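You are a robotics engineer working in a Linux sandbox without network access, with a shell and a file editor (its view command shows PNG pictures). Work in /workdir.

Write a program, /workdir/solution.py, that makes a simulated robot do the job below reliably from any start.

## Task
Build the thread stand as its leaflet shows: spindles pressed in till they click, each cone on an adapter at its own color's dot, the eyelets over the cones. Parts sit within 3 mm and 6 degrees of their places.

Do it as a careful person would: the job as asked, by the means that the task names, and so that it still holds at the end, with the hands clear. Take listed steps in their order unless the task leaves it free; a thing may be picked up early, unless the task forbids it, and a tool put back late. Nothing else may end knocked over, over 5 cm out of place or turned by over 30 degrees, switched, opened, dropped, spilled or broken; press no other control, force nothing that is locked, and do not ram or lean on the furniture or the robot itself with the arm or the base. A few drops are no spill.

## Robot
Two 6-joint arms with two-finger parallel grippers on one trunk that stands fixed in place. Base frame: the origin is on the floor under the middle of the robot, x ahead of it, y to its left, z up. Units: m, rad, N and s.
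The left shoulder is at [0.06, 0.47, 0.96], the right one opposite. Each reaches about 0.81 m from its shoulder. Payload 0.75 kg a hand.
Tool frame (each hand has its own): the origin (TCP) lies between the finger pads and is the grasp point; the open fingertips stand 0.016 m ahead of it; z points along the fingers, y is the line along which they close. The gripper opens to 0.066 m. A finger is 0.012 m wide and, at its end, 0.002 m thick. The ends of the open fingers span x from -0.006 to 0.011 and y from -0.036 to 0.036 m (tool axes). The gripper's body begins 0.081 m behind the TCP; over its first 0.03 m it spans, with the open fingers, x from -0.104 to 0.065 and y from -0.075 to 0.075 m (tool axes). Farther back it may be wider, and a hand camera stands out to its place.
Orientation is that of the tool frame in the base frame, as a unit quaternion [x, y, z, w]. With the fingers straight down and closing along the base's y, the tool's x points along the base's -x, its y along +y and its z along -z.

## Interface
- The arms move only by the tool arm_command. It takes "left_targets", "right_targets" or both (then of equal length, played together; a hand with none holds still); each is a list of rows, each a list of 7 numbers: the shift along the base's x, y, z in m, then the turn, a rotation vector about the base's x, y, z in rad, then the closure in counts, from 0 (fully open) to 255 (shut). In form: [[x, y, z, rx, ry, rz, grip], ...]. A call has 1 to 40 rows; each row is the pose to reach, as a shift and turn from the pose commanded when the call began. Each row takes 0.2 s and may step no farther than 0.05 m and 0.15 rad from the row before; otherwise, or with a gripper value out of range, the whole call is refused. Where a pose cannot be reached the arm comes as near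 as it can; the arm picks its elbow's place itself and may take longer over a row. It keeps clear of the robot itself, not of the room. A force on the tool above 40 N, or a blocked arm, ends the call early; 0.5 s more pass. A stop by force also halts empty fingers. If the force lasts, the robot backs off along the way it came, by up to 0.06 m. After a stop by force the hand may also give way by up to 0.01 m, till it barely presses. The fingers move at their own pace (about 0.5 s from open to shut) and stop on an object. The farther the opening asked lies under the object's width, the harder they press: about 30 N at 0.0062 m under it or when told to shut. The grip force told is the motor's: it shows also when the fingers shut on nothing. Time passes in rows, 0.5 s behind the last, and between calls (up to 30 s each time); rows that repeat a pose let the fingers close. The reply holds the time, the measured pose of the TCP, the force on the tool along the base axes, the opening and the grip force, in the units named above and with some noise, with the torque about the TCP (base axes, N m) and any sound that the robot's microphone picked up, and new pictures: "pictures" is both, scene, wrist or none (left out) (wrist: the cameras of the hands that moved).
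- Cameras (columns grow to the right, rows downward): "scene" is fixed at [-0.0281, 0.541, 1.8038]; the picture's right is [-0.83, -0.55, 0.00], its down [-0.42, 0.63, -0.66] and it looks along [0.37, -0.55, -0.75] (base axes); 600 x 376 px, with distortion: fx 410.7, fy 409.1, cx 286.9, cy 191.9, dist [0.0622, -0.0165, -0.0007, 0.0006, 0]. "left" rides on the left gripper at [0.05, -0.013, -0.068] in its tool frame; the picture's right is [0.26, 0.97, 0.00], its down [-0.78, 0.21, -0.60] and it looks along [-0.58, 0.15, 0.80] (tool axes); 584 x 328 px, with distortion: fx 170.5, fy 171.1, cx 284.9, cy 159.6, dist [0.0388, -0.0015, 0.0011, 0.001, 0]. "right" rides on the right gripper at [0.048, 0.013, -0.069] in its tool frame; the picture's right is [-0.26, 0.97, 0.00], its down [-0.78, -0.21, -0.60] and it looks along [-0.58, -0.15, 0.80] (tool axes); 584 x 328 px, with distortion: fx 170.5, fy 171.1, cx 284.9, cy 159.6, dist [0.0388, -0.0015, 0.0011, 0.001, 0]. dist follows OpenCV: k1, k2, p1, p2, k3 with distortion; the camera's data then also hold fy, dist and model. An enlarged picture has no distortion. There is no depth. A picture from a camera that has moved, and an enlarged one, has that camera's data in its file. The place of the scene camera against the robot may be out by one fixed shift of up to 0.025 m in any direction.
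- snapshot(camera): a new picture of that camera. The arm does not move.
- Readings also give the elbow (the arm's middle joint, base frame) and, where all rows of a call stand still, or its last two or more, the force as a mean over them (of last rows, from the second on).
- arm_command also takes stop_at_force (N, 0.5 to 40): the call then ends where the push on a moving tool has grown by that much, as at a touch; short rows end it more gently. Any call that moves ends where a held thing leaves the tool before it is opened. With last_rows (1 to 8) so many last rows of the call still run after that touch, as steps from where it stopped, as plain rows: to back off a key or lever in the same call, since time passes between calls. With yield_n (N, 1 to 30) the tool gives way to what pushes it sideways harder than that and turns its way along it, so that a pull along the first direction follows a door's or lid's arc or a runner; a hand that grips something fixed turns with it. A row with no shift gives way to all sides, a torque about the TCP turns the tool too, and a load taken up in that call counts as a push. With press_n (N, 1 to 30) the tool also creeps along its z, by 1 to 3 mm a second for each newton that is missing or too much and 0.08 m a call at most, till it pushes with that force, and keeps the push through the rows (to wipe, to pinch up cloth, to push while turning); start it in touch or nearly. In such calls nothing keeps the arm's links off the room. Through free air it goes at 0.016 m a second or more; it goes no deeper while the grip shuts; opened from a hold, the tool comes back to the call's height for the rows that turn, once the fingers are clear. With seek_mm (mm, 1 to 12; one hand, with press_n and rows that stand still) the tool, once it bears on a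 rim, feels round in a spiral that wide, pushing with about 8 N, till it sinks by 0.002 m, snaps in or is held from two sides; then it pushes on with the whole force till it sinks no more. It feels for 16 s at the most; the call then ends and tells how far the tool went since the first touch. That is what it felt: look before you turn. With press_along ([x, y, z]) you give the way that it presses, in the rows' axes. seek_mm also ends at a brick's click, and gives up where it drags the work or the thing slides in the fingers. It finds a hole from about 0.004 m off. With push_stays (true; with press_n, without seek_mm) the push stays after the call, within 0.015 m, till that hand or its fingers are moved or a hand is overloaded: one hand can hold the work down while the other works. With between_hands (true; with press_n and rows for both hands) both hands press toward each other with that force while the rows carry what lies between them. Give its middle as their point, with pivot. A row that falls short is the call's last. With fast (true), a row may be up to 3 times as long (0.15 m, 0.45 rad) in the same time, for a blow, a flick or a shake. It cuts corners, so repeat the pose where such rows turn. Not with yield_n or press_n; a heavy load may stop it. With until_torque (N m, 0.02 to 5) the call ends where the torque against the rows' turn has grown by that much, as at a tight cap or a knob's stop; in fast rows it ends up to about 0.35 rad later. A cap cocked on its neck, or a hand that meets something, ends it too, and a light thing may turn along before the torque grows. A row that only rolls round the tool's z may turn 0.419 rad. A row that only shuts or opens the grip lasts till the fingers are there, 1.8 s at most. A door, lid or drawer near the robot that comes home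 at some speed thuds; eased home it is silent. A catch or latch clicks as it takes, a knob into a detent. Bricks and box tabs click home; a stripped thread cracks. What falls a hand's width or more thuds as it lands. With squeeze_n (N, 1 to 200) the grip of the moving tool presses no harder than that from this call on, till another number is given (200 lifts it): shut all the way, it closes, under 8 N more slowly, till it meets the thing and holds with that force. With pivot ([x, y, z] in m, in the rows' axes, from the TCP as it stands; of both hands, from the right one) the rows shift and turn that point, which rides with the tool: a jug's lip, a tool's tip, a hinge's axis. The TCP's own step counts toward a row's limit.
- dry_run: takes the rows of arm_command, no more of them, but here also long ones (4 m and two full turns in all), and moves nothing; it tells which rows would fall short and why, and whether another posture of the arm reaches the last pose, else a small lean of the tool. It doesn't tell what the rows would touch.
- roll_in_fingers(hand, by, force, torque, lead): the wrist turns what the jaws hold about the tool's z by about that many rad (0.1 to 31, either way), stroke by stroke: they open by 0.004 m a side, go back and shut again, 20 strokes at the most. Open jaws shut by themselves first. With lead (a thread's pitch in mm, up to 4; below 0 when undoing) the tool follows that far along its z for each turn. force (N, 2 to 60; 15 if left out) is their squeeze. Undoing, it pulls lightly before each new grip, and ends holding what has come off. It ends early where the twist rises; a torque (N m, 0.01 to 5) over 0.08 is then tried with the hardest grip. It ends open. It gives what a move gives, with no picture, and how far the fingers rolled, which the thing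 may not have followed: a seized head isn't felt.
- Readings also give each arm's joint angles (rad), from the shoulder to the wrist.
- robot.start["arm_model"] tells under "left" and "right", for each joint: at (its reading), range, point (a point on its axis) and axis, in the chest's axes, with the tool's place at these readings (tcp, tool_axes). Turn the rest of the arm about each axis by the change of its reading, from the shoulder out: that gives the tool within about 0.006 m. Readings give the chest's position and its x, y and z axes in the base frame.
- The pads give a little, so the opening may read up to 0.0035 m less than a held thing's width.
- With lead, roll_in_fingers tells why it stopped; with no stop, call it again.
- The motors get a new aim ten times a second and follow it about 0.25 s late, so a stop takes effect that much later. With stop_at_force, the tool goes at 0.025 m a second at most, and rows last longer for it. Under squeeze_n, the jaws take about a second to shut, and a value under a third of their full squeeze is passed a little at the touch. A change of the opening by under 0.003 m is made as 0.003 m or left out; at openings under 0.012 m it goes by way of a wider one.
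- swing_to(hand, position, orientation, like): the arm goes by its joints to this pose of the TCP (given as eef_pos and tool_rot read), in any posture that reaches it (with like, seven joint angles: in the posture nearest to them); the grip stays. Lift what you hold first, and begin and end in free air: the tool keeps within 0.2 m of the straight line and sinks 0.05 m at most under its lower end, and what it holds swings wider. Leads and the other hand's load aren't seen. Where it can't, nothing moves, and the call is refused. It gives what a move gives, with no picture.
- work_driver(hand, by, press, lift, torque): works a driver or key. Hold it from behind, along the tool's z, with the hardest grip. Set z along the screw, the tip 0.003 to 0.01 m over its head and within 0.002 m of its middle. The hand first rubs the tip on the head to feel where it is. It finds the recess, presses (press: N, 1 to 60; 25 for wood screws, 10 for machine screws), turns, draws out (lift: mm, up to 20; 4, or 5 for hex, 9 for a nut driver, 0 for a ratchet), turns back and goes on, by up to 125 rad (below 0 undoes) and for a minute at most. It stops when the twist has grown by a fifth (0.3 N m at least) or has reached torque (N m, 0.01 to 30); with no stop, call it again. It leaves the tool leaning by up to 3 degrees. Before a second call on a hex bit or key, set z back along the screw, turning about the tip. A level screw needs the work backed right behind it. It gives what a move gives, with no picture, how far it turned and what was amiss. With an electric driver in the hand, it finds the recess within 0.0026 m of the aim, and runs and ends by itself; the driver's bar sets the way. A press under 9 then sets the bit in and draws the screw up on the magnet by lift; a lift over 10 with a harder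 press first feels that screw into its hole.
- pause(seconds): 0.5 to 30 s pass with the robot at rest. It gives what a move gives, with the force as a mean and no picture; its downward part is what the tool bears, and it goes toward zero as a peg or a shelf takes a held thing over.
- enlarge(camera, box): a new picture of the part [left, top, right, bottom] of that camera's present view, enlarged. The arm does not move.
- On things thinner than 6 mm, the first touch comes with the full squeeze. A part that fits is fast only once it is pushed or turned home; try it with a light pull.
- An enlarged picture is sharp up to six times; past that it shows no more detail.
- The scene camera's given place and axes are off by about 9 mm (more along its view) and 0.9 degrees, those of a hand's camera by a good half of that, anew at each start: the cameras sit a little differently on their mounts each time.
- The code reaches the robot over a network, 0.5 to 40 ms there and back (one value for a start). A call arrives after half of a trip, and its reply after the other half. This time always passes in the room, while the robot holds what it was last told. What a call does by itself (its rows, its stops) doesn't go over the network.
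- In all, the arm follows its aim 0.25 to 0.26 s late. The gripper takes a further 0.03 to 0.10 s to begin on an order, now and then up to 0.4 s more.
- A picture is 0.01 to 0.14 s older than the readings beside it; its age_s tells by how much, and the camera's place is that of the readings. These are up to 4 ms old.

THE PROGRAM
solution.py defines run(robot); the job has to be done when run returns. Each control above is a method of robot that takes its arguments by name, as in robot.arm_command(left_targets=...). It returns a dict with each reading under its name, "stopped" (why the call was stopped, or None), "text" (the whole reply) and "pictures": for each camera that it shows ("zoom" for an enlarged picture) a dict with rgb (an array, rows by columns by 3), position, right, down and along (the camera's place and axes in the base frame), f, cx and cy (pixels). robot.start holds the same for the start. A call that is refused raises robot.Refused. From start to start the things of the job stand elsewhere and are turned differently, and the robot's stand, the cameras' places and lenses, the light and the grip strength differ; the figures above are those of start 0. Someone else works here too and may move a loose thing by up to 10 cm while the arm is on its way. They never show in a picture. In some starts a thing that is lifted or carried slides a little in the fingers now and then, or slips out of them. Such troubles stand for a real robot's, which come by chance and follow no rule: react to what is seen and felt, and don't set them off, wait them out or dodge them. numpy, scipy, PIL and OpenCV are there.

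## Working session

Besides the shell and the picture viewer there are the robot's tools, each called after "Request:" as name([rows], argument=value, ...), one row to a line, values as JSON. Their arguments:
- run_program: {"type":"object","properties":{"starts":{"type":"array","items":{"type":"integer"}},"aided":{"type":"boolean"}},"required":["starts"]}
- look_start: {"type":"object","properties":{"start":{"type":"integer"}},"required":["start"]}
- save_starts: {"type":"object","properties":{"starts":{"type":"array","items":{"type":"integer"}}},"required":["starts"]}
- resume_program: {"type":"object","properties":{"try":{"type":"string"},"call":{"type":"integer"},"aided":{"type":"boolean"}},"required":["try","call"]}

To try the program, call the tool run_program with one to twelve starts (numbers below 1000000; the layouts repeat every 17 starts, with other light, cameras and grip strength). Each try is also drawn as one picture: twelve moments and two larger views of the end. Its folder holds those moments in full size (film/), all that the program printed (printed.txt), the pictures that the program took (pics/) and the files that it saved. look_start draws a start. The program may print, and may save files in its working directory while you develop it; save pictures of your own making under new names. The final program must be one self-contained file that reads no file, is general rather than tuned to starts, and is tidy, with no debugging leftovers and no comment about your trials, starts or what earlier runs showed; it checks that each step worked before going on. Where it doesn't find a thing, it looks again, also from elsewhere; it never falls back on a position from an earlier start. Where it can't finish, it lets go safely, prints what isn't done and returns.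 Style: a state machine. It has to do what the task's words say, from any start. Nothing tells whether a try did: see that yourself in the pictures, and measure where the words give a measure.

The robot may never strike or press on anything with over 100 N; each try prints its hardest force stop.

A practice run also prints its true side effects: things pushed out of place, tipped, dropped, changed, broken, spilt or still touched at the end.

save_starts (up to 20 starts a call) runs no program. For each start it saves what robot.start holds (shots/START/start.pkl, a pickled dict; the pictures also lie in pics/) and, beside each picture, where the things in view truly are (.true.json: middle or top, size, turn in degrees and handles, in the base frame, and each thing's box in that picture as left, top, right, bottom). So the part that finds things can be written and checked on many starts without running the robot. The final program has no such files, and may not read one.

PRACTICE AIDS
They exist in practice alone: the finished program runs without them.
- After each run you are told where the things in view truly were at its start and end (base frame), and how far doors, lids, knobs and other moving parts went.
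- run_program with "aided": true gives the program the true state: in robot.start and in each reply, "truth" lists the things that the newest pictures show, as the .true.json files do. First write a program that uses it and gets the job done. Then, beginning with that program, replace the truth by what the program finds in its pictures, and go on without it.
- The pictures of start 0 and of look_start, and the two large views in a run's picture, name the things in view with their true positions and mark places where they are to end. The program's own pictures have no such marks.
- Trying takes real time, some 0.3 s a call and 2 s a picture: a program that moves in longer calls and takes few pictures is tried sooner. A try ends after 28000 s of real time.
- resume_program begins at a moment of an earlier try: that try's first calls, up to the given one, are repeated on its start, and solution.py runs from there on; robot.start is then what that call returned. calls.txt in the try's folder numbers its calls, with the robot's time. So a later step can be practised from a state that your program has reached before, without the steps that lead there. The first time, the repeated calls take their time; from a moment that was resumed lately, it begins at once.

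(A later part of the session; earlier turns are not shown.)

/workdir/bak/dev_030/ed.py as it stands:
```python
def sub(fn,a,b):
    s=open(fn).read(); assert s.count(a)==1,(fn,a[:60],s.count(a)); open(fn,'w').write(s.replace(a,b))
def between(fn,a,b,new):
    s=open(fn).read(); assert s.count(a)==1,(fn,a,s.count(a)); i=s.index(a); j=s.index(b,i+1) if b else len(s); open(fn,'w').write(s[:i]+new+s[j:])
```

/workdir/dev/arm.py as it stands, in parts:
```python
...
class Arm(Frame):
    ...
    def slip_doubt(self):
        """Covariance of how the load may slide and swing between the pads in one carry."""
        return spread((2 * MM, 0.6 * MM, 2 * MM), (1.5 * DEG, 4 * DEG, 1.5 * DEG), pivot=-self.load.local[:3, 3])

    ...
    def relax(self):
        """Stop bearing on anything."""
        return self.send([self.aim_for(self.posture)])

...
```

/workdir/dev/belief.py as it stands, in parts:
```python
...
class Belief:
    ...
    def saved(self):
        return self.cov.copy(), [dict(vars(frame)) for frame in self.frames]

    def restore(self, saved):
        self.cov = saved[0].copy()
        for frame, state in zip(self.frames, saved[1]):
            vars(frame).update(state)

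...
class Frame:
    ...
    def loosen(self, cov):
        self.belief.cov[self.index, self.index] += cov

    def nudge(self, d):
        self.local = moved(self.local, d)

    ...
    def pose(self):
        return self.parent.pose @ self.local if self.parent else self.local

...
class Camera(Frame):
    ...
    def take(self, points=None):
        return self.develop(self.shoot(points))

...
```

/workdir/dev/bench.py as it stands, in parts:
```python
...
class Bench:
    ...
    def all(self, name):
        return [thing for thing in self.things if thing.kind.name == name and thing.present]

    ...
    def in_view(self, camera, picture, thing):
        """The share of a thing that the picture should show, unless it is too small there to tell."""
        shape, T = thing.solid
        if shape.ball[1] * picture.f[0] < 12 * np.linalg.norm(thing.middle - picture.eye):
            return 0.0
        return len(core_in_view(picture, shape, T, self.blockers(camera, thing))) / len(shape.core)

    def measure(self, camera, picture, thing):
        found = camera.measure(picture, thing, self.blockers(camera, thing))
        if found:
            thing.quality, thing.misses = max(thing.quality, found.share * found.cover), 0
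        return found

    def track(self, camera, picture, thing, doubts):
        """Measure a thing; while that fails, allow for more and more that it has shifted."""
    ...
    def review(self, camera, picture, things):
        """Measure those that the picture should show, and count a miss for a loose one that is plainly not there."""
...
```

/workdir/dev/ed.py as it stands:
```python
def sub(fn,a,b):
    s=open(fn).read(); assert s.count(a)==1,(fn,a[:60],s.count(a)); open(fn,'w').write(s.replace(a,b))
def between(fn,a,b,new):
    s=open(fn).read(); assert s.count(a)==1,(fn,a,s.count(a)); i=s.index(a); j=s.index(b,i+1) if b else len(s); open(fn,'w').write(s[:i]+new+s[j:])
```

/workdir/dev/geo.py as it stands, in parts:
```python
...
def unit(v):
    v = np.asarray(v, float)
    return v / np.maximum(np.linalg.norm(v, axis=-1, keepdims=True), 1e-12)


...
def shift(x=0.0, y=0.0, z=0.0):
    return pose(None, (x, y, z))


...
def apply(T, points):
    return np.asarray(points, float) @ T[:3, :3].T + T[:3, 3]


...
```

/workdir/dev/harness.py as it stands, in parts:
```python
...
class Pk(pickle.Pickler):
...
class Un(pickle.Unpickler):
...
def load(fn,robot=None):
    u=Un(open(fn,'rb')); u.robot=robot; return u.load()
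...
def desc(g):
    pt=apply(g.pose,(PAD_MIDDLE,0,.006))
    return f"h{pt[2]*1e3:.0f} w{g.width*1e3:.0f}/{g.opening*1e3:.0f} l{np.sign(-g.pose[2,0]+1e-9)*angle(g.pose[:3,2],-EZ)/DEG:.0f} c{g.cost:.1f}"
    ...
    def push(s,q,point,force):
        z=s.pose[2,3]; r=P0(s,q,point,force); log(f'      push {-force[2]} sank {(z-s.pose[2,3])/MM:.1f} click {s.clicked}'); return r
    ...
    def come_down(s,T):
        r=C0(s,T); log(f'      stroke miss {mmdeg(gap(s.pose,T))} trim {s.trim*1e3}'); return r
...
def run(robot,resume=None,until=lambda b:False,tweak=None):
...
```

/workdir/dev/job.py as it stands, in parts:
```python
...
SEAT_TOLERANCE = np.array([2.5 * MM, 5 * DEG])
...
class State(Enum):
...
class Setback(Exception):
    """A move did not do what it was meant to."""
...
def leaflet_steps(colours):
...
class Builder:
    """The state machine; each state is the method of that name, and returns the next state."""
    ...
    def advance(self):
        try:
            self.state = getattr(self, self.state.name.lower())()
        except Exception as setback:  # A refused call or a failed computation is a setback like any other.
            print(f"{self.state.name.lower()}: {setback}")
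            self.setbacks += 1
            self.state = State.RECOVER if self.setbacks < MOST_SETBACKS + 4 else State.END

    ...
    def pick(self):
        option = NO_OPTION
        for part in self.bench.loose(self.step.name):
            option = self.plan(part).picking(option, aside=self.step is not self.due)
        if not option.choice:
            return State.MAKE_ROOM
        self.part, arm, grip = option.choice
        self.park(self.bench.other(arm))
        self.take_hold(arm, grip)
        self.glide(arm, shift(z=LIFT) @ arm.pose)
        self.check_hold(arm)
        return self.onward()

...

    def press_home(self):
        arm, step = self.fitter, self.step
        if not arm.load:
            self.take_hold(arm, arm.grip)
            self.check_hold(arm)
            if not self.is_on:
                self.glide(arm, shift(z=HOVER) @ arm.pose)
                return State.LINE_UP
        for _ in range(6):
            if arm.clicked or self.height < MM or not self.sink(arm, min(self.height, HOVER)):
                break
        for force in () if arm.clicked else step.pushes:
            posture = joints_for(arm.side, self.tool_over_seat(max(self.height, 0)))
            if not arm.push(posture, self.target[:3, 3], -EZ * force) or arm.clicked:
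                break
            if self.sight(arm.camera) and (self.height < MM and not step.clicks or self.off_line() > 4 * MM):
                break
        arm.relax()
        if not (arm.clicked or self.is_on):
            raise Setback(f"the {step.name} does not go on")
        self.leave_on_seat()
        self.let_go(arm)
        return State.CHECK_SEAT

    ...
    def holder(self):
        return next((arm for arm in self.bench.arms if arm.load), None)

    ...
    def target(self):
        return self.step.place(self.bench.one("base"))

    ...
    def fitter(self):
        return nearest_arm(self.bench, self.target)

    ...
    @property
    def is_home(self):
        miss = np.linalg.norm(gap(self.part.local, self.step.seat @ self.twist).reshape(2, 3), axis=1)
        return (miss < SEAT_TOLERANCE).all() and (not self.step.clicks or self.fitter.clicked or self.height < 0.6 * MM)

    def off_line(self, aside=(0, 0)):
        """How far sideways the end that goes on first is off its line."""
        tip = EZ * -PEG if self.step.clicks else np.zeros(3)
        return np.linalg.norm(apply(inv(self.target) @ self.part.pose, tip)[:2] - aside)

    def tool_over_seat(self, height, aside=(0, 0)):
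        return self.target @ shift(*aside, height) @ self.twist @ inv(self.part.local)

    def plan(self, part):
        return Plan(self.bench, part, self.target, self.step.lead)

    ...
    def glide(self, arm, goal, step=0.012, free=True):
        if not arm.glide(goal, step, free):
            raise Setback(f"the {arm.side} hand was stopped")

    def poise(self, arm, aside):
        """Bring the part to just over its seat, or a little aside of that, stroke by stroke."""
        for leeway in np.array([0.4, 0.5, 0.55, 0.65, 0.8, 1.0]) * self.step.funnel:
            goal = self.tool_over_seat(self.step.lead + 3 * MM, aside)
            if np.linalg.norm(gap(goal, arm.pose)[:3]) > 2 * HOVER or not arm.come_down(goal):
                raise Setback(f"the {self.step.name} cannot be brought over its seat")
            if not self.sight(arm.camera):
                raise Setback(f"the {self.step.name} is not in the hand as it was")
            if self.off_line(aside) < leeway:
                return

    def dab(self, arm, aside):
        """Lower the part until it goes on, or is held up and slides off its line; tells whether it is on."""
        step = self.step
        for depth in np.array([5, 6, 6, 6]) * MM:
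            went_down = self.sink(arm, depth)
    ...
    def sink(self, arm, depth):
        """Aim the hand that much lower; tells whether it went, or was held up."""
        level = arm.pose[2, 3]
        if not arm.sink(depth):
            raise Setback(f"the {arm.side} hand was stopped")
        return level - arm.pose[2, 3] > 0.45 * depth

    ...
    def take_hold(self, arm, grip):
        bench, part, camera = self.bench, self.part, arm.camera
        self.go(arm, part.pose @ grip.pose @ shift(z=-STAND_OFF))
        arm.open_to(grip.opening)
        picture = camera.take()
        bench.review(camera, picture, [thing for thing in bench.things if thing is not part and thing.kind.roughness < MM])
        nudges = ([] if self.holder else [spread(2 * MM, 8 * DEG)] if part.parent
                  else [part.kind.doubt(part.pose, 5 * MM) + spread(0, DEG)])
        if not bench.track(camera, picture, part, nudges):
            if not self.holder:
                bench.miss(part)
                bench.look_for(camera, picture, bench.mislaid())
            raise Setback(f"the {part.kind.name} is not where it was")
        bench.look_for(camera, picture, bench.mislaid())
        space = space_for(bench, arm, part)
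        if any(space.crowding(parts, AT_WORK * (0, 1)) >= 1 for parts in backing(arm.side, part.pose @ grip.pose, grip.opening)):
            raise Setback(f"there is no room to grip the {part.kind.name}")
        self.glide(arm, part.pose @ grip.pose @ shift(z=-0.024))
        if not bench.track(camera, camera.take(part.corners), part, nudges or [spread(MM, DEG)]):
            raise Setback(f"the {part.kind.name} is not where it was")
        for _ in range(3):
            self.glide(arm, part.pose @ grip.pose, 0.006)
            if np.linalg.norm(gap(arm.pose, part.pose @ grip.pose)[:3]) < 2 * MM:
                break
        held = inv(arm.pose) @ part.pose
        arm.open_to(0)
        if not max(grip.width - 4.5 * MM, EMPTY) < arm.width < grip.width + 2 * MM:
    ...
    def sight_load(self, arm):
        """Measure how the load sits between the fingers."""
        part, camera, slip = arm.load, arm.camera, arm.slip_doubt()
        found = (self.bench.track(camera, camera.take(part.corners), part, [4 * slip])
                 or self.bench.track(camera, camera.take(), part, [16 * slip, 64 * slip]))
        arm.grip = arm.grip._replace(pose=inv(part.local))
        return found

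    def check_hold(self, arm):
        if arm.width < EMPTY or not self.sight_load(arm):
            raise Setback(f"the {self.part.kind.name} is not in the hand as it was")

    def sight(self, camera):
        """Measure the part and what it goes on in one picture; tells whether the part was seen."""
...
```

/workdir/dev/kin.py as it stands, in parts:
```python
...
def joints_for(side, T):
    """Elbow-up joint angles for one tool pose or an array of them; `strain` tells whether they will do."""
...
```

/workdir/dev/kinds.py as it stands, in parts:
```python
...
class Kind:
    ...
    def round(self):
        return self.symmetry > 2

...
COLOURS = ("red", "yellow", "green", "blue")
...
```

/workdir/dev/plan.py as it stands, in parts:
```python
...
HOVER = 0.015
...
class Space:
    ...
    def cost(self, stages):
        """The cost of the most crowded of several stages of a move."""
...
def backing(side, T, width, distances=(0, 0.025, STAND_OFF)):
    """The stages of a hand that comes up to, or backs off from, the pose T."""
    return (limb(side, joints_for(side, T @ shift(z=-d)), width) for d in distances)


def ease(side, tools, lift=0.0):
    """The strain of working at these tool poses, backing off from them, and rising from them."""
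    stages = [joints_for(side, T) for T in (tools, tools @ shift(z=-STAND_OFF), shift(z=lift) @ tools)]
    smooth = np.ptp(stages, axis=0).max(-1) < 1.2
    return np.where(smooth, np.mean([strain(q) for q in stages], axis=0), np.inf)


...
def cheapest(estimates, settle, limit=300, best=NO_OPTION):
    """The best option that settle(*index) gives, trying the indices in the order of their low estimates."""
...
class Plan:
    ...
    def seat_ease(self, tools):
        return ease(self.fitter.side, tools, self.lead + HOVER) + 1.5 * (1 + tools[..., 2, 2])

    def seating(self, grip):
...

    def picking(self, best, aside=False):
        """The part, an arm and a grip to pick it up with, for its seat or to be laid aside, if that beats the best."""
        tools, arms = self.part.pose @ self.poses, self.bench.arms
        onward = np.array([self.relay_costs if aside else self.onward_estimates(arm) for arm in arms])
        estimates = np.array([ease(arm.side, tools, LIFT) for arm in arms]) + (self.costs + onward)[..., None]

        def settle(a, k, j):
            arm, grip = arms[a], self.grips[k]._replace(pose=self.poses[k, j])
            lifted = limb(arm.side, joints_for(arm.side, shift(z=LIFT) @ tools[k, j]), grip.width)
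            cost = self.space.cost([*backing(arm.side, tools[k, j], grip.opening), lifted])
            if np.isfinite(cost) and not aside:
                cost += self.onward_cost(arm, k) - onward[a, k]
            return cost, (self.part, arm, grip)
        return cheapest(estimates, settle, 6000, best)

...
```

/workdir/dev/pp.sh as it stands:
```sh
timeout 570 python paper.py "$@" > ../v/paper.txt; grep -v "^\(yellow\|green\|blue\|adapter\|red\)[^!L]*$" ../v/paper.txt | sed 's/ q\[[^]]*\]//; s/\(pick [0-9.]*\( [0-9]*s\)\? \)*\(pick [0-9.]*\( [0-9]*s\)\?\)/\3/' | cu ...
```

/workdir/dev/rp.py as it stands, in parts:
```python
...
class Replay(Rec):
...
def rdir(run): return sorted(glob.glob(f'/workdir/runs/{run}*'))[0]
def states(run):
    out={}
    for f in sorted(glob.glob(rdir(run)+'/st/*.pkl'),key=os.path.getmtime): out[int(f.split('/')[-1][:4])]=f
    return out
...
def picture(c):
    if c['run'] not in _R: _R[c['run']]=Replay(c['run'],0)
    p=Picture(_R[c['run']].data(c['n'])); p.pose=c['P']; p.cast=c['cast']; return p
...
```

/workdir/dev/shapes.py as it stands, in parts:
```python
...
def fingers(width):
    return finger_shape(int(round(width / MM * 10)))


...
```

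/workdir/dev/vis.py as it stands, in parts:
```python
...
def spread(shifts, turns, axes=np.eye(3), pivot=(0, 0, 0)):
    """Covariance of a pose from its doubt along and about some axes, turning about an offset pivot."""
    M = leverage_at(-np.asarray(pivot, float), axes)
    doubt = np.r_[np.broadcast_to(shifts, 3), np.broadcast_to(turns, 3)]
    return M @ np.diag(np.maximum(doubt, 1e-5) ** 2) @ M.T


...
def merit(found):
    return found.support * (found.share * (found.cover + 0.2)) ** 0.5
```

View /workdir/v/c.png

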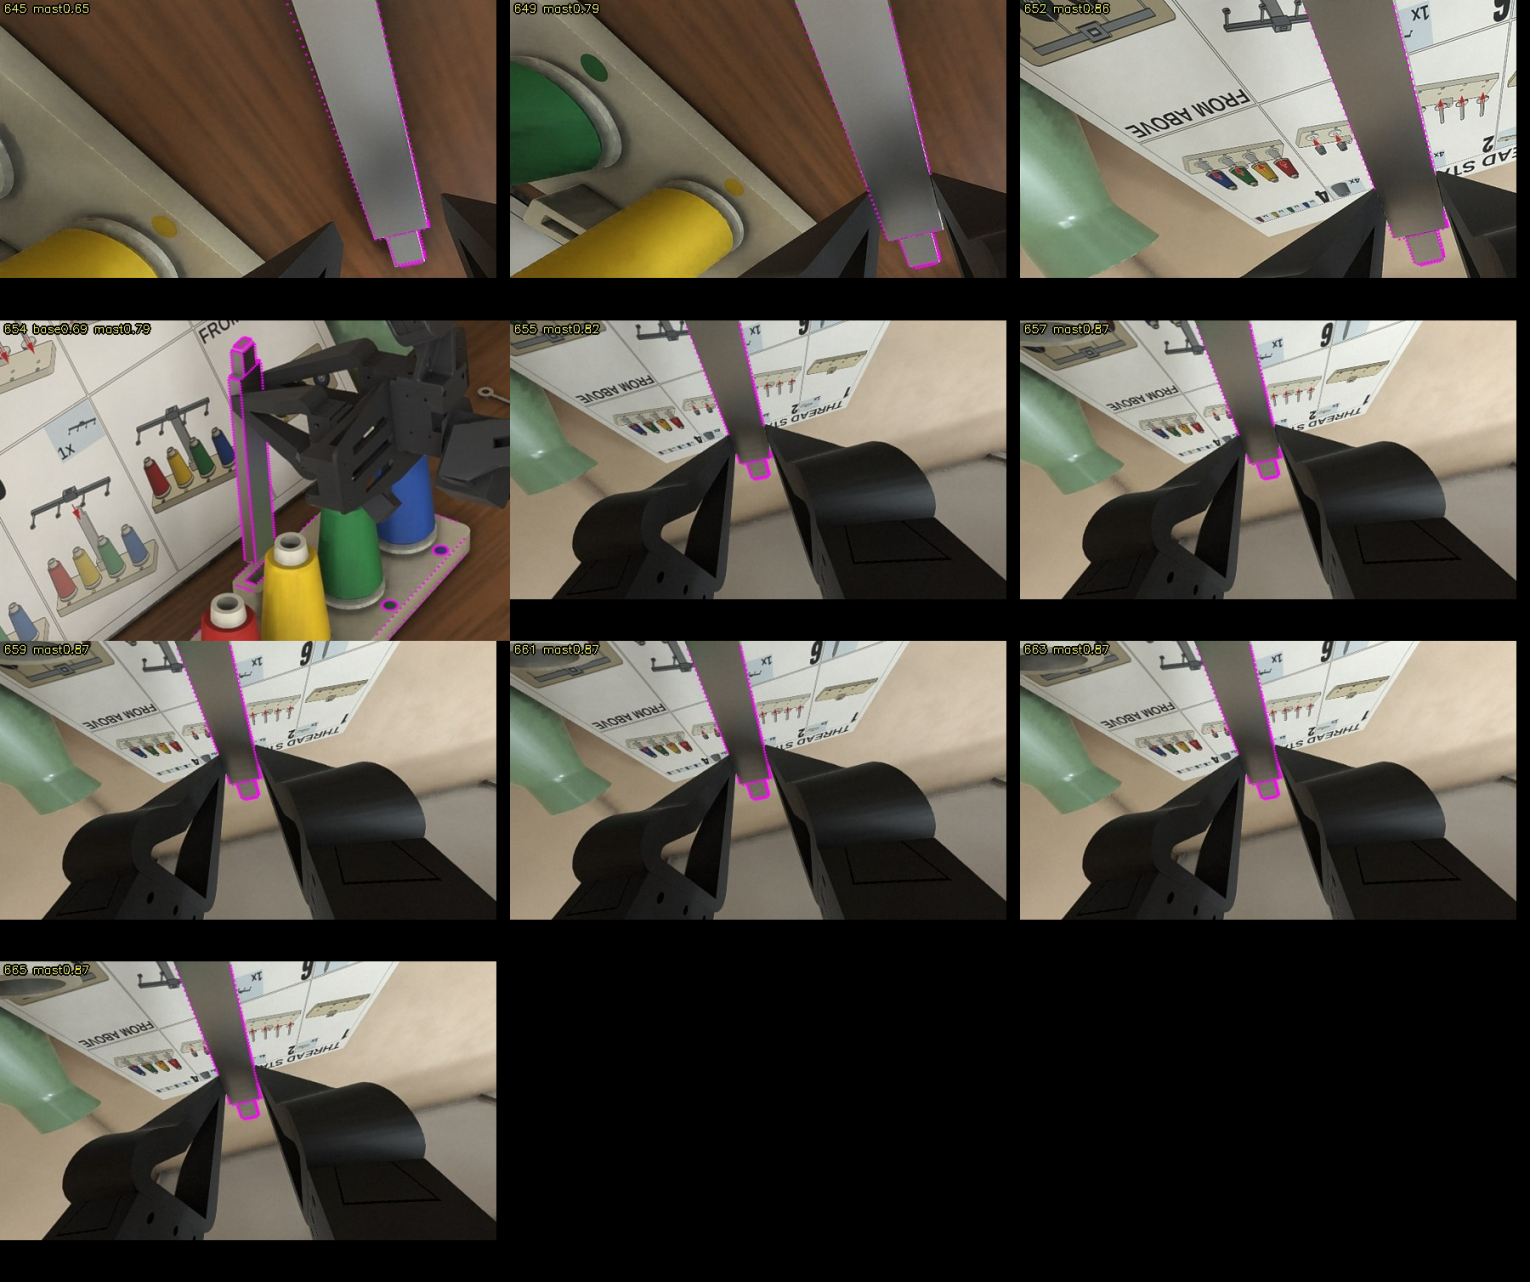

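View /workdir/v/a.png

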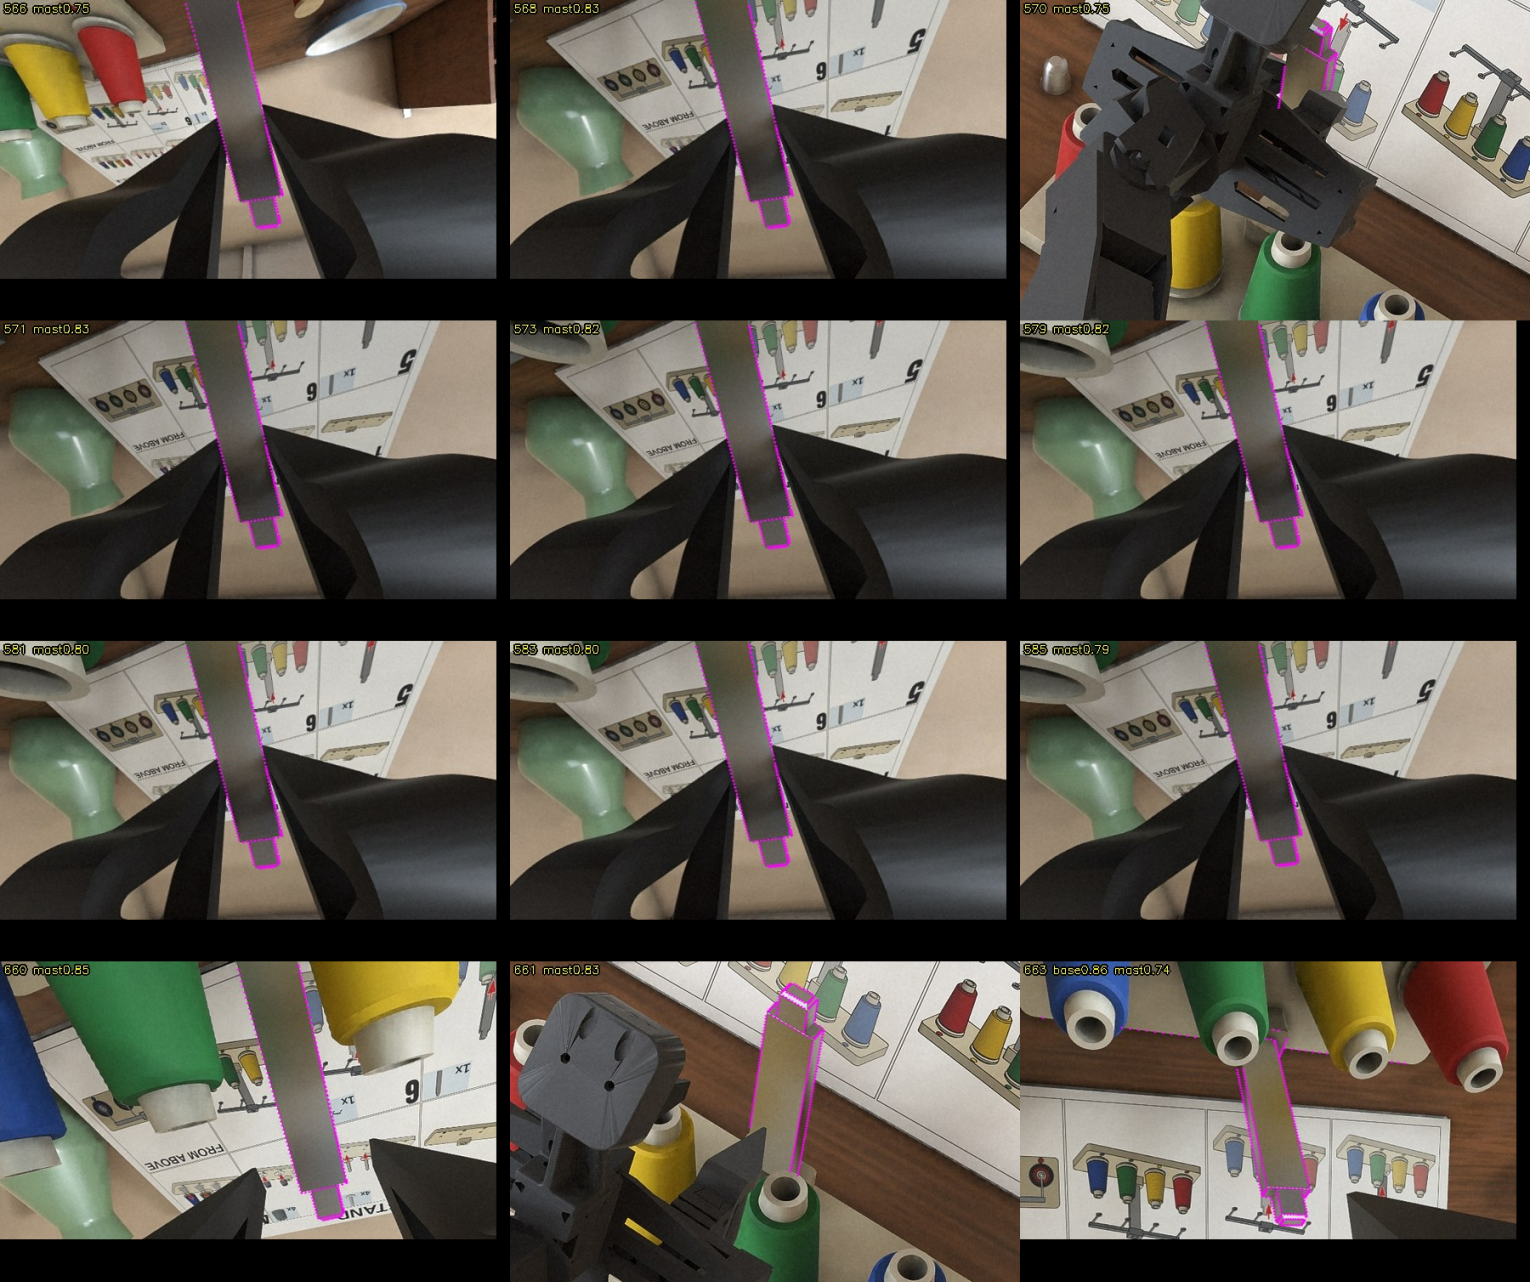

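```bash
cd /workdir/dev; cat > e3.py <<'EOF'
from ed import *
between('bench.py','    def track(self','    def review(','''    def track(self, camera, picture, thing, doubts):
        """Measure a thing, allowing for more and more that it has shifted; the farther fit has to be clearly better."""
        before, best, after = self.belief.saved(), None, None
        for doubt in (0, *doubts):
            self.belief.restore(before)
            thing.loosen(doubt)
            found = self.measure(camera, picture, thing)
            if found and (not best or found.share > best.share and merit(found) > 1.15 * merit(best)):
                best, after = found, self.belief.saved()
            if best and best.share > 0.85:
                break
        if best:
            self.belief.restore(after)
        picture.pose = camera.pose
        return best

''')
EOF
python e3.py; cat > r2.py <<'EOF'
"""in-hand cases: first sight after each pick / at hover"""
from rp import *
import bench as BM
from multiprocessing import Pool
class Stop(Exception): pass
def collect(run):
    out=[]
    for n,f in states(run).items():
        if not ('PICK' in f or 'LINE_UP' in f): continue
        R=Replay(rdir(run),n); B=load(f,R)
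        for a in B.bench.arms: a.camera_error=None; a.strokes=0
        for s,t in zip(B.steps,leaflet_steps(COLOURS)): s.funnel=t.funnel
        if 'PICK' in f: continue
        def sl(s,arm):
            p=arm.camera.take(arm.load.corners); k=R.n
            with open(f'../data/hand/{run[-3:]}_{k}.pkl','wb') as h: Pk(h).dump((B,p))
            raise KeyboardInterrupt
        Builder.sight_load=sl
        try: B.advance()
        except KeyboardInterrupt: pass
if __name__=='__main__':
    os.makedirs('../data/hand',exist_ok=True)
    runs=[os.path.basename(r) for r in glob.glob('/workdir/runs/032*')]
    with Pool(2) as P: P.map(collect,runs,1)
EOF
time python r2.py 2>&1 | tail -5; ls ../data/hand | wc -l; du -sh ../data/hand
```

```text
117
554M	../data/hand
real	0m57.312s
user	1m43.189s
sys	0m1.400s
```

```bash
cd /workdir/dev; cat > r3.py <<'EOF'
from rp import *
from multiprocessing import Pool
def test(f):
    B,p=load(f); b=B.bench; arm=B.holder; part=arm.load; cam=arm.camera; S=b.belief.saved(); rng=np.random.default_rng(1); t0=time.time()
    def go(d=None):
        b.belief.restore(S)
        if d is not None: part.nudge(d)
        r=b.track(cam,p,part,[k*arm.slip_doubt() for k in KS] if KS else arm.slip_doubts()); return r,part.local
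    n=b.measure(cam,p,part); T0=part.local; r,T=go()
    out=f"{os.path.basename(f)[:-4]} {part.kind.name[:7]:7} {desc(arm.grip)} sh {n.share if n else 0:.2f}>{r.share if r else 0:.2f} moved {np.linalg.norm(gap(T,T0)[:3])*1e3:.1f} |"
    g=arm.pose[:3,:3].T@-EZ; g[1]=0; bad=0
    for s,sw in ((5,0),(9,3),(14,-3),(20,0),(3,12),(3,-25)):
        b.belief.restore(S); R=rot(EY*sw*DEG); L=pose(R,-unit(g)*s*MM)@T
        r2,T2=go(gap(L,part.local)); e=np.linalg.norm(T2[:3,3]-T[:3,3])*1e3
        out+=f" {e:.1f}" if r2 else ' X'; bad+=bool(r2 and e>2)+0.01*(not r2)
    return out+f' {time.time()-t0:.0f}s',bad+(np.linalg.norm(gap(T,T0)[:3])>1e-3)*100
KS=[float(a) for a in sys.argv[2:]]
if __name__=='__main__':
    fs=sorted(glob.glob('../data/hand/*.pkl'))[::int(sys.argv[1])]
    with Pool(2) as P: R=P.map(test,fs,1)
    for o,bad in R:
        if bad>=1 or bad>.025: print(o)
    print(len(R),sum(b for _,b in R))
EOF
time python r3.py 1 4 16 64
```

```text
187_382 yellow  h55 w34/48 l15 c0.5 sh 0.64>0.64 moved 0.0 | 0.1 0.0 0.0 6.8 0.0 0.0 4s
187_40 spindle h22 w11/25 l60 c0.9 sh 0.78>0.78 moved 0.0 | 0.0 0.1 0.0 16.9 0.0 0.0 4s
187_449 blue co h54 w34/48 l15 c0.5 sh 0.69>0.69 moved 0.0 | 0.1 0.1 0.0 2.5 0.0 0.0 5s
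187_482 mast    h98 w24/38 l-45 c1.1 sh 0.64>0.64 moved 0.0 | 0.0 0.5 13.8 15.8 0.0 X 5s
187_515 bar     h19 w32/42 l29 c3.5 sh 0.60>0.60 moved 0.0 | 0.2 2.7 X 10.1 0.6 0.0 5s
187_76 spindle h42 w11/25 l-60 c1.8 sh 0.79>0.79 moved 0.0 | 0.2 0.5 7.3 1.4 1.4 4.9 5s
190_42 spindle h52 w11/25 l75 c1.6 sh 0.79>0.79 moved 0.0 | 0.0 0.1 0.0 7.2 0.1 0.0 5s
190_446 yellow  h55 w34/48 l15 c0.5 sh 0.70>0.70 moved 0.0 | 0.1 0.1 0.0 6.2 0.0 0.0 5s
190_510 blue co h55 w34/48 l15 c0.5 sh 0.69>0.69 moved 0.0 | 0.1 0.1 0.0 2.4 0.0 0.0 5s
190_540 mast    h99 w24/38 l-45 c1.2 sh 0.70>0.70 moved 0.0 | 0.0 0.1 0.0 19.8 X X 6s
195_377 red con h55 w34/48 l15 c0.5 sh 0.69>0.69 moved 0.0 | 0.1 0.1 0.0 7.1 0.0 0.0 4s
195_408 yellow  h56 w34/48 l15 c0.5 sh 0.72>0.72 moved 0.0 | 0.1 0.0 0.0 6.5 0.0 0.0 4s
195_507 mast    h84 w24/38 l22 c1.4 sh 0.55>0.67 moved 8.8 | 9.9 9.9 9.9 3.9 9.9 9.9 3s
195_652 mast    h125 w24/38 l83 c5.8 sh 0.86>0.86 moved 0.0 | 1.0 1.4 0.7 17.6 1.4 76.2 3s
195_789 mast    h106 w24/34 l45 c6.5 sh 0.89>0.89 moved 0.0 | 1.9 0.6 8.5 17.7 0.6 33.2 2s
197_178 spindle h32 w11/25 l0 c0.6 sh 0.76>0.76 moved 0.0 | 0.1 0.2 0.1 0.1 0.1 2.1 5s
197_428 green c h85 w34/48 l16 c0.5 sh 0.70>0.70 moved 0.0 | 0.3 0.4 0.2 5.7 0.2 0.1 5s
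197_464 blue co h55 w34/48 l15 c0.5 sh 0.70>0.70 moved 0.0 | 0.1 0.1 0.1 6.1 0.1 0.0 4s
197_496 mast    h77 w24/38 l30 c1.3 sh 0.86>0.86 moved 0.0 | 0.2 0.4 14.1 20.0 0.3 38.0 1s
197_72 spindle h23 w11/25 l45 c0.8 sh 0.86>0.86 moved 0.0 | 0.0 0.1 0.0 17.5 0.1 0.0 2s
198_383 red con h54 w34/48 l30 c0.4 sh 0.68>0.68 moved 0.0 | 0.0 0.1 3.3 0.0 0.0 0.0 4s
198_426 yellow  h55 w34/48 l30 c0.4 sh 0.66>0.66 moved 0.0 | 0.0 0.1 0.0 3.4 0.0 0.0 4s
198_495 blue co h56 w34/48 l15 c0.5 sh 0.70>0.70 moved 0.0 | 0.0 0.0 0.0 7.4 0.0 0.0 4s
198_531 mast    h98 w8/22 l-45 c1.5 sh 0.76>0.76 moved 0.0 | 0.0 0.3 0.0 3.0 2.5 0.2 6s
198_563 bar     h18 w32/42 l45 c4.1 sh 0.66>0.66 moved 0.0 | 0.1 3.1 X 10.3 0.1 6.7 6s
199_418 red con h56 w34/48 l45 c0.4 sh 0.72>0.72 moved 0.0 | 0.0 7.1 7.3 7.1 0.0 0.0 4s
199_533 blue co h54 w34/48 l15 c0.5 sh 0.72>0.72 moved 0.0 | 0.1 0.1 0.0 2.5 0.0 0.0 4s
199_568 mast    h99 w24/38 l60 c1.6 sh 0.83>0.83 moved 0.0 | 0.4 0.7 0.3 X 0.7 56.8 4s
199_676 bar     h18 w32/42 l45 c4.1 sh 0.68>0.68 moved 0.0 | 0.6 0.8 11.2 9.7 0.2 15.7 5s
200_133 spindle h31 w11/25 l-15 c0.6 sh 0.77>0.77 moved 0.0 | 0.1 0.2 0.1 0.6 0.1 15.1 5s
200_38 spindle h23 w11/25 l45 c0.8 sh 0.82>0.82 moved 0.0 | 0.0 0.1 0.0 28.7 0.1 0.0 4s
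200_578 yellow  h55 w34/48 l15 c0.5 sh 0.66>0.66 moved 0.0 | 0.1 0.0 0.1 6.8 0.0 0.0 5s
200_675 mast    h77 w24/38 l31 c1.3 sh 0.84>0.84 moved 0.0 | 4.4 0.3 6.9 20.0 0.3 0.8 3s
200_703 bar     h18 w32/42 l44 c4.2 sh 0.64>0.64 moved 0.0 | 0.3 0.2 X X 2.6 0.3 5s
203_42 spindle h25 w11/25 l60 c1.0 sh 0.84>0.84 moved 0.0 | 0.0 0.0 0.1 30.8 0.0 0.0 4s
203_420 green c h55 w34/48 l15 c0.5 sh 0.70>0.70 moved 0.0 | 0.1 0.2 0.1 6.1 0.1 0.0 4s
203_451 blue co h54 w34/48 l15 c0.5 sh 0.70>0.70 moved 0.0 | 0.1 0.0 0.1 5.6 1.3 0.0 4s
203_74 spindle h27 w11/25 l60 c1.4 sh 0.72>0.72 moved 0.0 | 0.0 0.1 31.7 31.7 0.1 0.0 4s
117 161.2899999999999
real	3m40.855s
user	6m54.013s
sys	0m18.621s
```

```bash
cd /workdir/dev; cat > e4.py <<'EOF'
from ed import *
between('bench.py','    def track(self','    def review(','''    def track(self, camera, picture, thing, doubts, slides=()):
        """Measure a thing, and again allowing for each doubt or slide; such a fit counts if it is clearly better."""
        before, outcomes, still = self.belief.saved(), [], np.zeros(6)
        for k, (step, doubt) in enumerate([(still, 0), *((s, doubts[0]) for s in slides), *((still, d) for d in doubts)]):
            self.belief.restore(before)
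            thing.nudge(step)
            thing.loosen(doubt)
            found = self.measure(camera, picture, thing)
            if found:
                outcomes.append((merit(found) * found.share / (1.25 if k else 1), k, found, self.belief.saved()))
            if found and found.share > (0.88 if len(slides) else 0.7):
                break
        _, _, found, after = max(outcomes, default=(0, 0, None, self.belief.saved()))
        self.belief.restore(after)
        picture.pose = camera.pose
        return found

''')
between('job.py','    def sight_load','    def check_hold','''    def sight_load(self, arm):
        """Measure how the load sits between the fingers, unless they hide it; tells whether all is well."""
        part, camera, slip = arm.load, arm.camera, arm.slip_doubt()
        downhill = unit(-arm.pose[2, :3] * (1, 0, 1))
        slides = [np.r_[downhill * length * MM, 0, 0, 0] for length in (7, 14, 21, 29)]
        for points in (np.r_[part.corners, part.corners - EZ * 0.012], None):
            picture = camera.take(points)
            hidden = self.bench.in_view(camera, picture, part) < 0.1
            if self.bench.track(camera, picture, part, [4 * slip, 16 * slip, 64 * slip], slides):
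                arm.grip = arm.grip._replace(pose=inv(part.local))
                return True
        return hidden

''')
EOF
python e4.py
sed -i 's|r=b.track(cam,p,part,\[k\*arm.slip_doubt() for k in KS\] if KS else arm.slip_doubts())|r=b.track(cam,p,part,[k*arm.slip_doubt() for k in KS],[np.r_[unit(-arm.pose[2,:3]*(1,0,1))*l*MM,0,0,0] for l in (7,14,21,29)])|' r3.py; time timeout 570 python r3.py 1 4 16 64
```

```text
187_515 bar     h19 w32/42 l29 c3.5 sh 0.60>0.60 moved 0.0 | 0.2 2.7 1.9 0.0 0.6 0.0 10s
187_76 spindle h42 w11/25 l-60 c1.8 sh 0.79>0.79 moved 0.0 | 0.2 0.5 7.3 4.2 3.1 4.9 7s
190_540 mast    h99 w24/38 l-45 c1.2 sh 0.70>0.70 moved 0.0 | 0.0 0.1 0.0 0.0 41.5 X 10s
195_507 mast    h84 w24/38 l22 c1.4 sh 0.55>0.88 moved 16.4 | 0.1 0.1 0.1 0.1 0.3 0.2 7s
197_178 spindle h32 w11/25 l0 c0.6 sh 0.76>0.76 moved 0.0 | 0.1 0.2 0.0 0.1 0.1 2.3 8s
197_496 mast    h77 w24/38 l30 c1.3 sh 0.86>0.86 moved 0.0 | 0.2 0.4 14.1 0.0 0.3 1.4 7s
198_383 red con h54 w34/48 l30 c0.4 sh 0.68>0.68 moved 0.0 | 0.0 0.1 3.3 0.0 0.0 0.0 7s
198_531 mast    h98 w8/22 l-45 c1.5 sh 0.76>0.76 moved 0.0 | 0.0 0.3 0.0 0.0 2.5 0.2 12s
198_563 bar     h18 w32/42 l45 c4.1 sh 0.66>0.66 moved 0.0 | 0.1 3.1 0.0 2.1 0.1 6.7 10s
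200_133 spindle h31 w11/25 l-15 c0.6 sh 0.77>0.77 moved 0.0 | 0.1 0.2 0.0 0.0 0.1 15.1 9s
200_675 mast    h77 w24/38 l31 c1.3 sh 0.84>0.84 moved 0.0 | 4.4 0.3 0.0 0.0 0.3 0.2 7s
200_703 bar     h18 w32/42 l44 c4.2 sh 0.64>0.64 moved 0.0 | 0.3 0.2 0.3 1.1 2.6 0.2 10s
117 116.11000000000004
real	7m9.348s
user	13m33.907s
sys	0m29.706s
```

```bash
cd /workdir/dev; python - <<'EOF'
import glob,re,collections,numpy as np
D=collections.defaultdict(list)
for r in sorted(glob.glob('../runs/032*')):
    st=None
    for l in open(r+'/log.txt'):
        if m:=re.match(r'== call (\d+) (\w+) (.*) done',l): st=(m[2],m[3].split()[-1] if m[3].strip() else '',r[-3:],m[1])
        if (m:=re.match(r' +sight right .* sd(\S+)',l)) and st[0]=='LINE_UP': D[st].append(float(m[1]))
K=collections.defaultdict(list)
for k,v in D.items(): K[k[1]].append((round(v[min(2,len(v)-1)],2),len(v)))
for k,v in K.items(): print(k,sorted(v))
EOF
python lg.py 032_start190 150 215 | cut -c1-400;  python lg.py 032_start197 400 470 | cut -c1-400
```

```text
spindle [(0.22, 6), (0.24, 6), (0.24, 6), (0.24, 8), (0.25, 5), (0.25, 7), (0.25, 8), (0.25, 9), (0.25, 15), (0.26, 5), (0.26, 7), (0.27, 6), (0.27, 9), (0.28, 6), (0.28, 23), (0.29, 5), (0.3, 4), (0.31, 4), (0.31, 5), (0.31, 11), (0.32, 5), (0.32, 7), (0.32, 7), (0.33, 9), (0.34, 7), (0.35, 5), (0.36, 5), (0.37, 7), (0.37, 8), (0.38, 7), (0.47, 3), (0.48, 6), (0.51, 7), (0.52, 5), (0.52, 10)]
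adapter [(0.25, 5), (0.27, 5), (0.27, 5), (0.27, 6), (0.27, 7), (0.28, 5), (0.28, 5), (0.28, 5), (0.28, 6), (0.28, 8), (0.3, 4), (0.3, 5), (0.3, 6), (0.3, 6), (0.31, 6), (0.31, 6), (0.31, 6), (0.32, 6), (0.33, 3), (0.33, 4), (0.33, 5), (0.33, 5), (0.33, 6), (0.33, 6), (0.34, 5), (0.34, 5), (0.34, 5), (0.35, 5), (0.35, 5), (0.35, 6), (0.37, 5), (0.37, 7)]
cone [(0.28, 5), (0.29, 4), (0.29, 5), (0.3, 4), (0.31, 4), (0.31, 4), (0.31, 5), (0.31, 7), (0.32, 5), (0.32, 5), (0.33, 5), (0.33, 5), (0.33, 8), (0.34, 5), (0.34, 5), (0.35, 5), (0.36, 4), (0.36, 4), (0.36, 5), (0.36, 6), (0.37, 5), (0.38, 5), (0.38, 6), (0.38, 6), (0.41, 5), (0.44, 5), (0.58, 4), (0.75, 5), (0.93, 6), (1.8, 10), (4.61, 5), (4.99, 6)]
mast [(0.69, 4), (0.69, 57), (0.75, 6), (1.06, 5), (1.06, 6), (1.33, 6), (1.45, 5), (1.88, 38), (2.03, 39), (3.67, 6)]
bar [(0.32, 5), (0.38, 7), (0.4, 4), (0.43, 5), (0.43, 7), (0.46, 5), (0.54, 5), (0.62, 6)]
/workdir/runs/032_start190  | 161 LINE_ s26.8/2.3 26.8/2.4 13.5/1.9 13.7/0.9 14.2/1.4 15.0/0.4 9.1/0.2 3.4/0.5 | 178 PRESS P10:0.1 1.4/0.5 <183 heard: snap> P15:1.0* | 186 CHECK 0.3/0.1
187 PICK spindle | 187 MAKE_ !! make_room: no spindle is within sight and reach
187 RECOV
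188 SURVE xsthim xlspoo
210 PICK spindle L:h2 w4/18 l90 c2.6 t102
/workdir/runs/032_start197  | 406 CHECK 0.1/0.8
407 PICK green cone R:h55 w34/48 l15 c0.5 t0 xrgree xrgree xrgree xrgree xrgree !! pick: the green cone is not in the hand as it was
418 RECOV | 426 LINE_ s74.9/1.8 75.0/1.8 62.5/1.9 64.2/0.2 59.2/0.2 52.9/0.4 | 439 PRESS P4:0.1 0.3/0.9 | 449 CHECK 0.1/0.5
450 PICK blue cone R:h55 w34/48 l15 c0.5 t0 xrblue xrblue !! pick: the blue cone is not where it was
453 RECOV
453 PICK blue cone R:h55 w34/48 l15 c0.5 t0 | 462 LINE_ s75.1/0.8 75.5/1.6 61.7/2.2 64.2/0.3 58.5/0.2 52.7/0.6
```

```bash
cd /workdir/dev; cat > e5.py <<'EOF'
from ed import *
f='plan.py'
sub(f,'''        return ease(self.fitter.side, tools, self.lead + HOVER) + 1.5 * (1 + tools[..., 2, 2])
''','''        """The strain of seating the part from these tool poses; they should point down and keep its foot in view."""
        eyes = tools @ self.fitter.camera.told_mount
        foot = np.einsum("...ji,...j->...i", eyes[..., :3, :3], self.seats[0, :3, 3] - EZ * 0.008 - eyes[..., :3, 3])
        unseen = (np.abs(np.arctan2(foot[..., 1], foot[..., 2])) / DEG - 36).clip(0, 8) / 2
        return ease(self.fitter.side, tools, self.lead + HOVER) + 1.5 * (1 + tools[..., 2, 2]) + unseen
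''')
sub(f,'''    def picking(self''','''    def pressing(self):
        """The best grip on the seated part for a hard push: so low that sliding fingertips soon meet its flange."""
        side, tools = self.fitter.side, self.part.pose @ self.poses
        tips = self.poses[..., 2, :3] @ FINGERTIP + self.poses[..., 2, 3]
        estimates = ease(side, tools) + self.costs[:, None] + 300 * tips + 5 * (1 + tools[..., 2, 2])

        def settle(k, j):
            grip = self.grips[k]._replace(pose=self.poses[k, j])
            return self.space.cost(backing(side, tools[k, j], grip.opening)), grip
        return cheapest(np.where(tools[..., 2, 2] < -0.6, estimates, np.inf), settle)

    def picking(self''')
f='job.py'
between(f,'    def press_home','        arm.relax()','''    def press_home(self):
        """Slide the part on and push it home, harder and harder unless it slides in the fingers."""
        arm, step, give = self.fitter, self.step, 3 * MM
        if not arm.load:
            low_grip = step.clicks and self.plan(self.part).pressing().choice
            self.take_hold(arm, low_grip or arm.grip)
            self.check_hold(arm)
            if not self.is_on:
                self.glide(arm, shift(z=HOVER) @ arm.pose)
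                return State.LINE_UP
            give = 12 * MM if low_grip else give
        lowest = arm.pose[2, 3] - max(self.height, 0) - give
        for _ in range(6):
            if arm.clicked or self.height < MM or not self.sink(arm, min(self.height, HOVER)):
                break
        for force in () if arm.clicked else step.pushes:
            posture = joints_for(arm.side, self.tool_over_seat(self.height))
            if not arm.push(posture, self.target[:3, 3], -EZ * force) or arm.clicked or arm.pose[2, 3] < lowest:
                break
            if self.sight(arm.camera) and (self.height < MM and not step.clicks or self.off_line() > 4 * MM):
                break
''')
between(f,'    def is_home','    def off_line','''    def is_home(self):
        """Whether the part sits in its place; a click that isn't heard is only trusted after further presses."""
        miss = gap(self.part.local, self.step.seat @ self.twist)
        miss[2] = max(miss[2], 0)
        caught = not self.step.clicks or self.fitter.clicked or self.setbacks > 1 and miss[2] < 0.6 * MM
        return caught and (np.linalg.norm(miss.reshape(2, 3), axis=1) < SEAT_TOLERANCE).all()

''')
between(f,'    def poise','    def dab','''    def poise(self, arm, aside):
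        """Bring the part to just over its seat, or a little aside of that, stroke by stroke."""
        for leeway in np.array([0.4, 0.5, 0.55, 0.65, 0.8, 1.0]) * self.step.funnel:
            goal = self.tool_over_seat(self.step.lead + 3 * MM, aside)
            if (np.linalg.norm(gap(goal, arm.pose)[:3]) > 2 * HOVER or not arm.come_down(goal)
                    or arm.strokes > 2 and arm.pose[2, 3] - goal[2, 3] > 5 * MM):
                raise Setback(f"the {self.step.name} cannot be brought over its seat")
            if not self.sight(arm.camera):
                raise Setback(f"the {self.step.name} is not in the hand as it was")
            if self.height_doubt > 0.9 * MM:
                self.sight(self.bench.overview)
            if self.off_line(aside) < leeway:
                return

''')
sub(f,'''        self.check_hold(arm)
        self.glide(arm, shift(z=-MM) @ place''','''        if arm.width < EMPTY:
            raise Setback(f"the {part.kind.name} has slipped out of the hand")
        self.sight_load(arm)
        self.glide(arm, shift(z=-MM) @ place''')
sub(f,'''        nudges = ([] if self.holder else [spread(2 * MM, 8 * DEG)] if part.parent
                  else [part.kind.doubt(part.pose, 5 * MM) + spread(0, DEG)])
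''','''        nudges = [16 * self.holder.slip_doubt() if self.holder else spread(2 * MM, 8 * DEG) if part.parent
                  else part.kind.doubt(part.pose, 5 * MM) + spread(0, DEG)]
''')
sub(f,"part, nudges or [spread(MM, DEG)]):","part, nudges):")
EOF
python e5.py; cat > r4.py <<'EOF'
from harness import *
for f in sorted(glob.glob('/workdir/runs/032_start*/st/*CHECK_SEAT.pkl')):
    B=load(f)
    if B.step.clicks:
        t=time.time(); o=B.plan(B.part).pressing(); g=o.choice
        print(f.split('/')[3][-3:],f[-19:-15],f'{o.cost:.1f}',g and desc(g),g and f'tip {apply(g.pose,FINGERTIP)[2]*1e3:.0f}',end=' | ')
EOF
python r4.py; sh pp.sh 0 1 2 3 4 5 6 7 8 | grep -v "^spindle.*c[0-9.]* seat [01]\.[0-9]$"
```

```text
187 0063 4.2 h20 w11/25 l15 c1.0 tip 10 | 187 0109 4.2 h20 w11/25 l15 c1.0 tip 10 | 187 0165 4.0 h20 w11/25 l0 c0.9 tip 10 | 187 0209 3.9 h20 w11/25 l0 c0.9 tip 10 | 189 0059 5.2 h20 w11/25 l30 c1.3 tip 11 | 189 0115 4.2 h20 w11/25 l15 c1.0 tip 10 | 189 0163 4.1 h20 w11/25 l0 c0.9 tip 10 | 190 0065 4.2 h20 w11/25 l15 c1.0 tip 10 | 190 0133 4.0 h20 w11/25 l0 c0.9 tip 10 | 190 0186 3.9 h20 w11/25 l0 c0.9 tip 10 | 190 0260 3.9 h20 w11/25 l0 c0.9 tip 10 | 195 0084 4.0 h20 w11/25 l0 c1.0 tip 10 | 195 0132 4.0 h20 w11/25 l0 c1.0 tip 10 | 195 0179 4.0 h20 w11/25 l0 c1.0 tip 10 | 195 0232 4.0 h20 w11/25 l0 c1.0 tip 10 | 197 0060 3.9 h20 w11/25 l0 c0.9 tip 10 | 197 0095 3.9 h20 w11/25 l0 c0.9 tip 10 | 197 0150 3.9 h20 w11/25 l0 c0.9 tip 10 | 197 0203 3.9 h20 w11/25 l0 c0.9 tip 10 | 198 0078 5.2 h20 w11/25 l15 c1.0 tip 10 | 198 0128 4.2 h20 w11/25 l15 c1.0 tip 10 | 198 0181 4.0 h20 w11/25 l0 c1.0 tip 10 | 198 0234 4.0 h20 w11/25 l0 c1.0 tip 10 | 199 0069 5.2 h20 w11/25 l30 c1.4 tip 11 | 199 0122 4.2 h20 w11/25 l15 c1.0 tip 10 | 199 0178 4.2 h20 w11/25 l15 c1.0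 tip 10 | 199 0264 4.2 h20 w11/25 l15 c1.0 tip 10 | 200 0056 4.2 h20 w11/25 l15 c1.0 tip 10 | 200 0104 4.0 h20 w11/25 l0 c1.0 tip 10 | 200 0161 4.0 h20 w11/25 l0 c1.0 tip 10 | 200 0191 4.0 h20 w11/25 l0 c1.0 tip 10 | 200 0242 4.0 h20 w11/25 l0 c1.0 tip 10 | 200 0293 4.0 h20 w11/25 l0 c1.0 tip 10 | 200 0344 4.0 h20 w11/25 l0 c1.0 tip 10 | 200 0396 4.0 h20 w11/25 l0 c1.0 tip 10 | 203 0062 4.2 h20 w11/25 l15 c1.0 tip 10 | 203 0100 4.1 h20 w11/25 l0 c1.0 tip 10 | 203 0151 4.0 h20 w11/25 l0 c1.0 tip 10 | 203 0196 4.0 h20 w11/25 l0 c1.0 tip 10 | multiprocessing.pool.RemoteTraceback: 
"""
Traceback (most recent call last):
  File "/workdir/dev/paper.py", line 39, in paper
    B.state=getattr(B,B.state.name.lower())()
            ~~~~~~~~~~~~~~~~~~~~~~~~~~~~~~~^^
  File "/workdir/dev/job.py", line 118, in pick
    self.check_hold(arm)
    ~~~~~~~~~~~~~~~^^^^^
  File "/workdir/dev/job.py", line 497, in check_hold
    if arm.width < EMPTY or not self.sight_load(arm):
                                ~~~~~~~~~~~~~~~^^^^^
  File "/workdir/dev/job.py", line 490, in sight_load
    hidden = self.bench.in_view(camera, picture, part) < 0.1
             ~~~~~~~~~~~~~~~~~~^^^^^^^^^^^^^^^^^^^^^^^
  File "/workdir/dev/bench.py", line 90, in in_view
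    if shape.ball[1] * picture.f[0] < 12 * np.linalg.norm(thing.middle - picture.eye):
                       ^^^^^^^^^
AttributeError: 'NoneType' object has no attribute 'f'
"""

The above exception was the direct cause of the following exception:

Traceback (most recent call last):
  File "/workdir/dev/paper.py", line 49, in <module>
    with Pool(2) as P: P.map(paper,[int(a) for a in sys.argv[1:]] or range(17),1)
                       ~~~~~^^^^^^^^^^^^^^^^^^^^^^^^^^^^^^^^^^^^^^^^^^^^^^^^^^^^^
AttributeError: 'NoneType' object has no attribute 'f'
```

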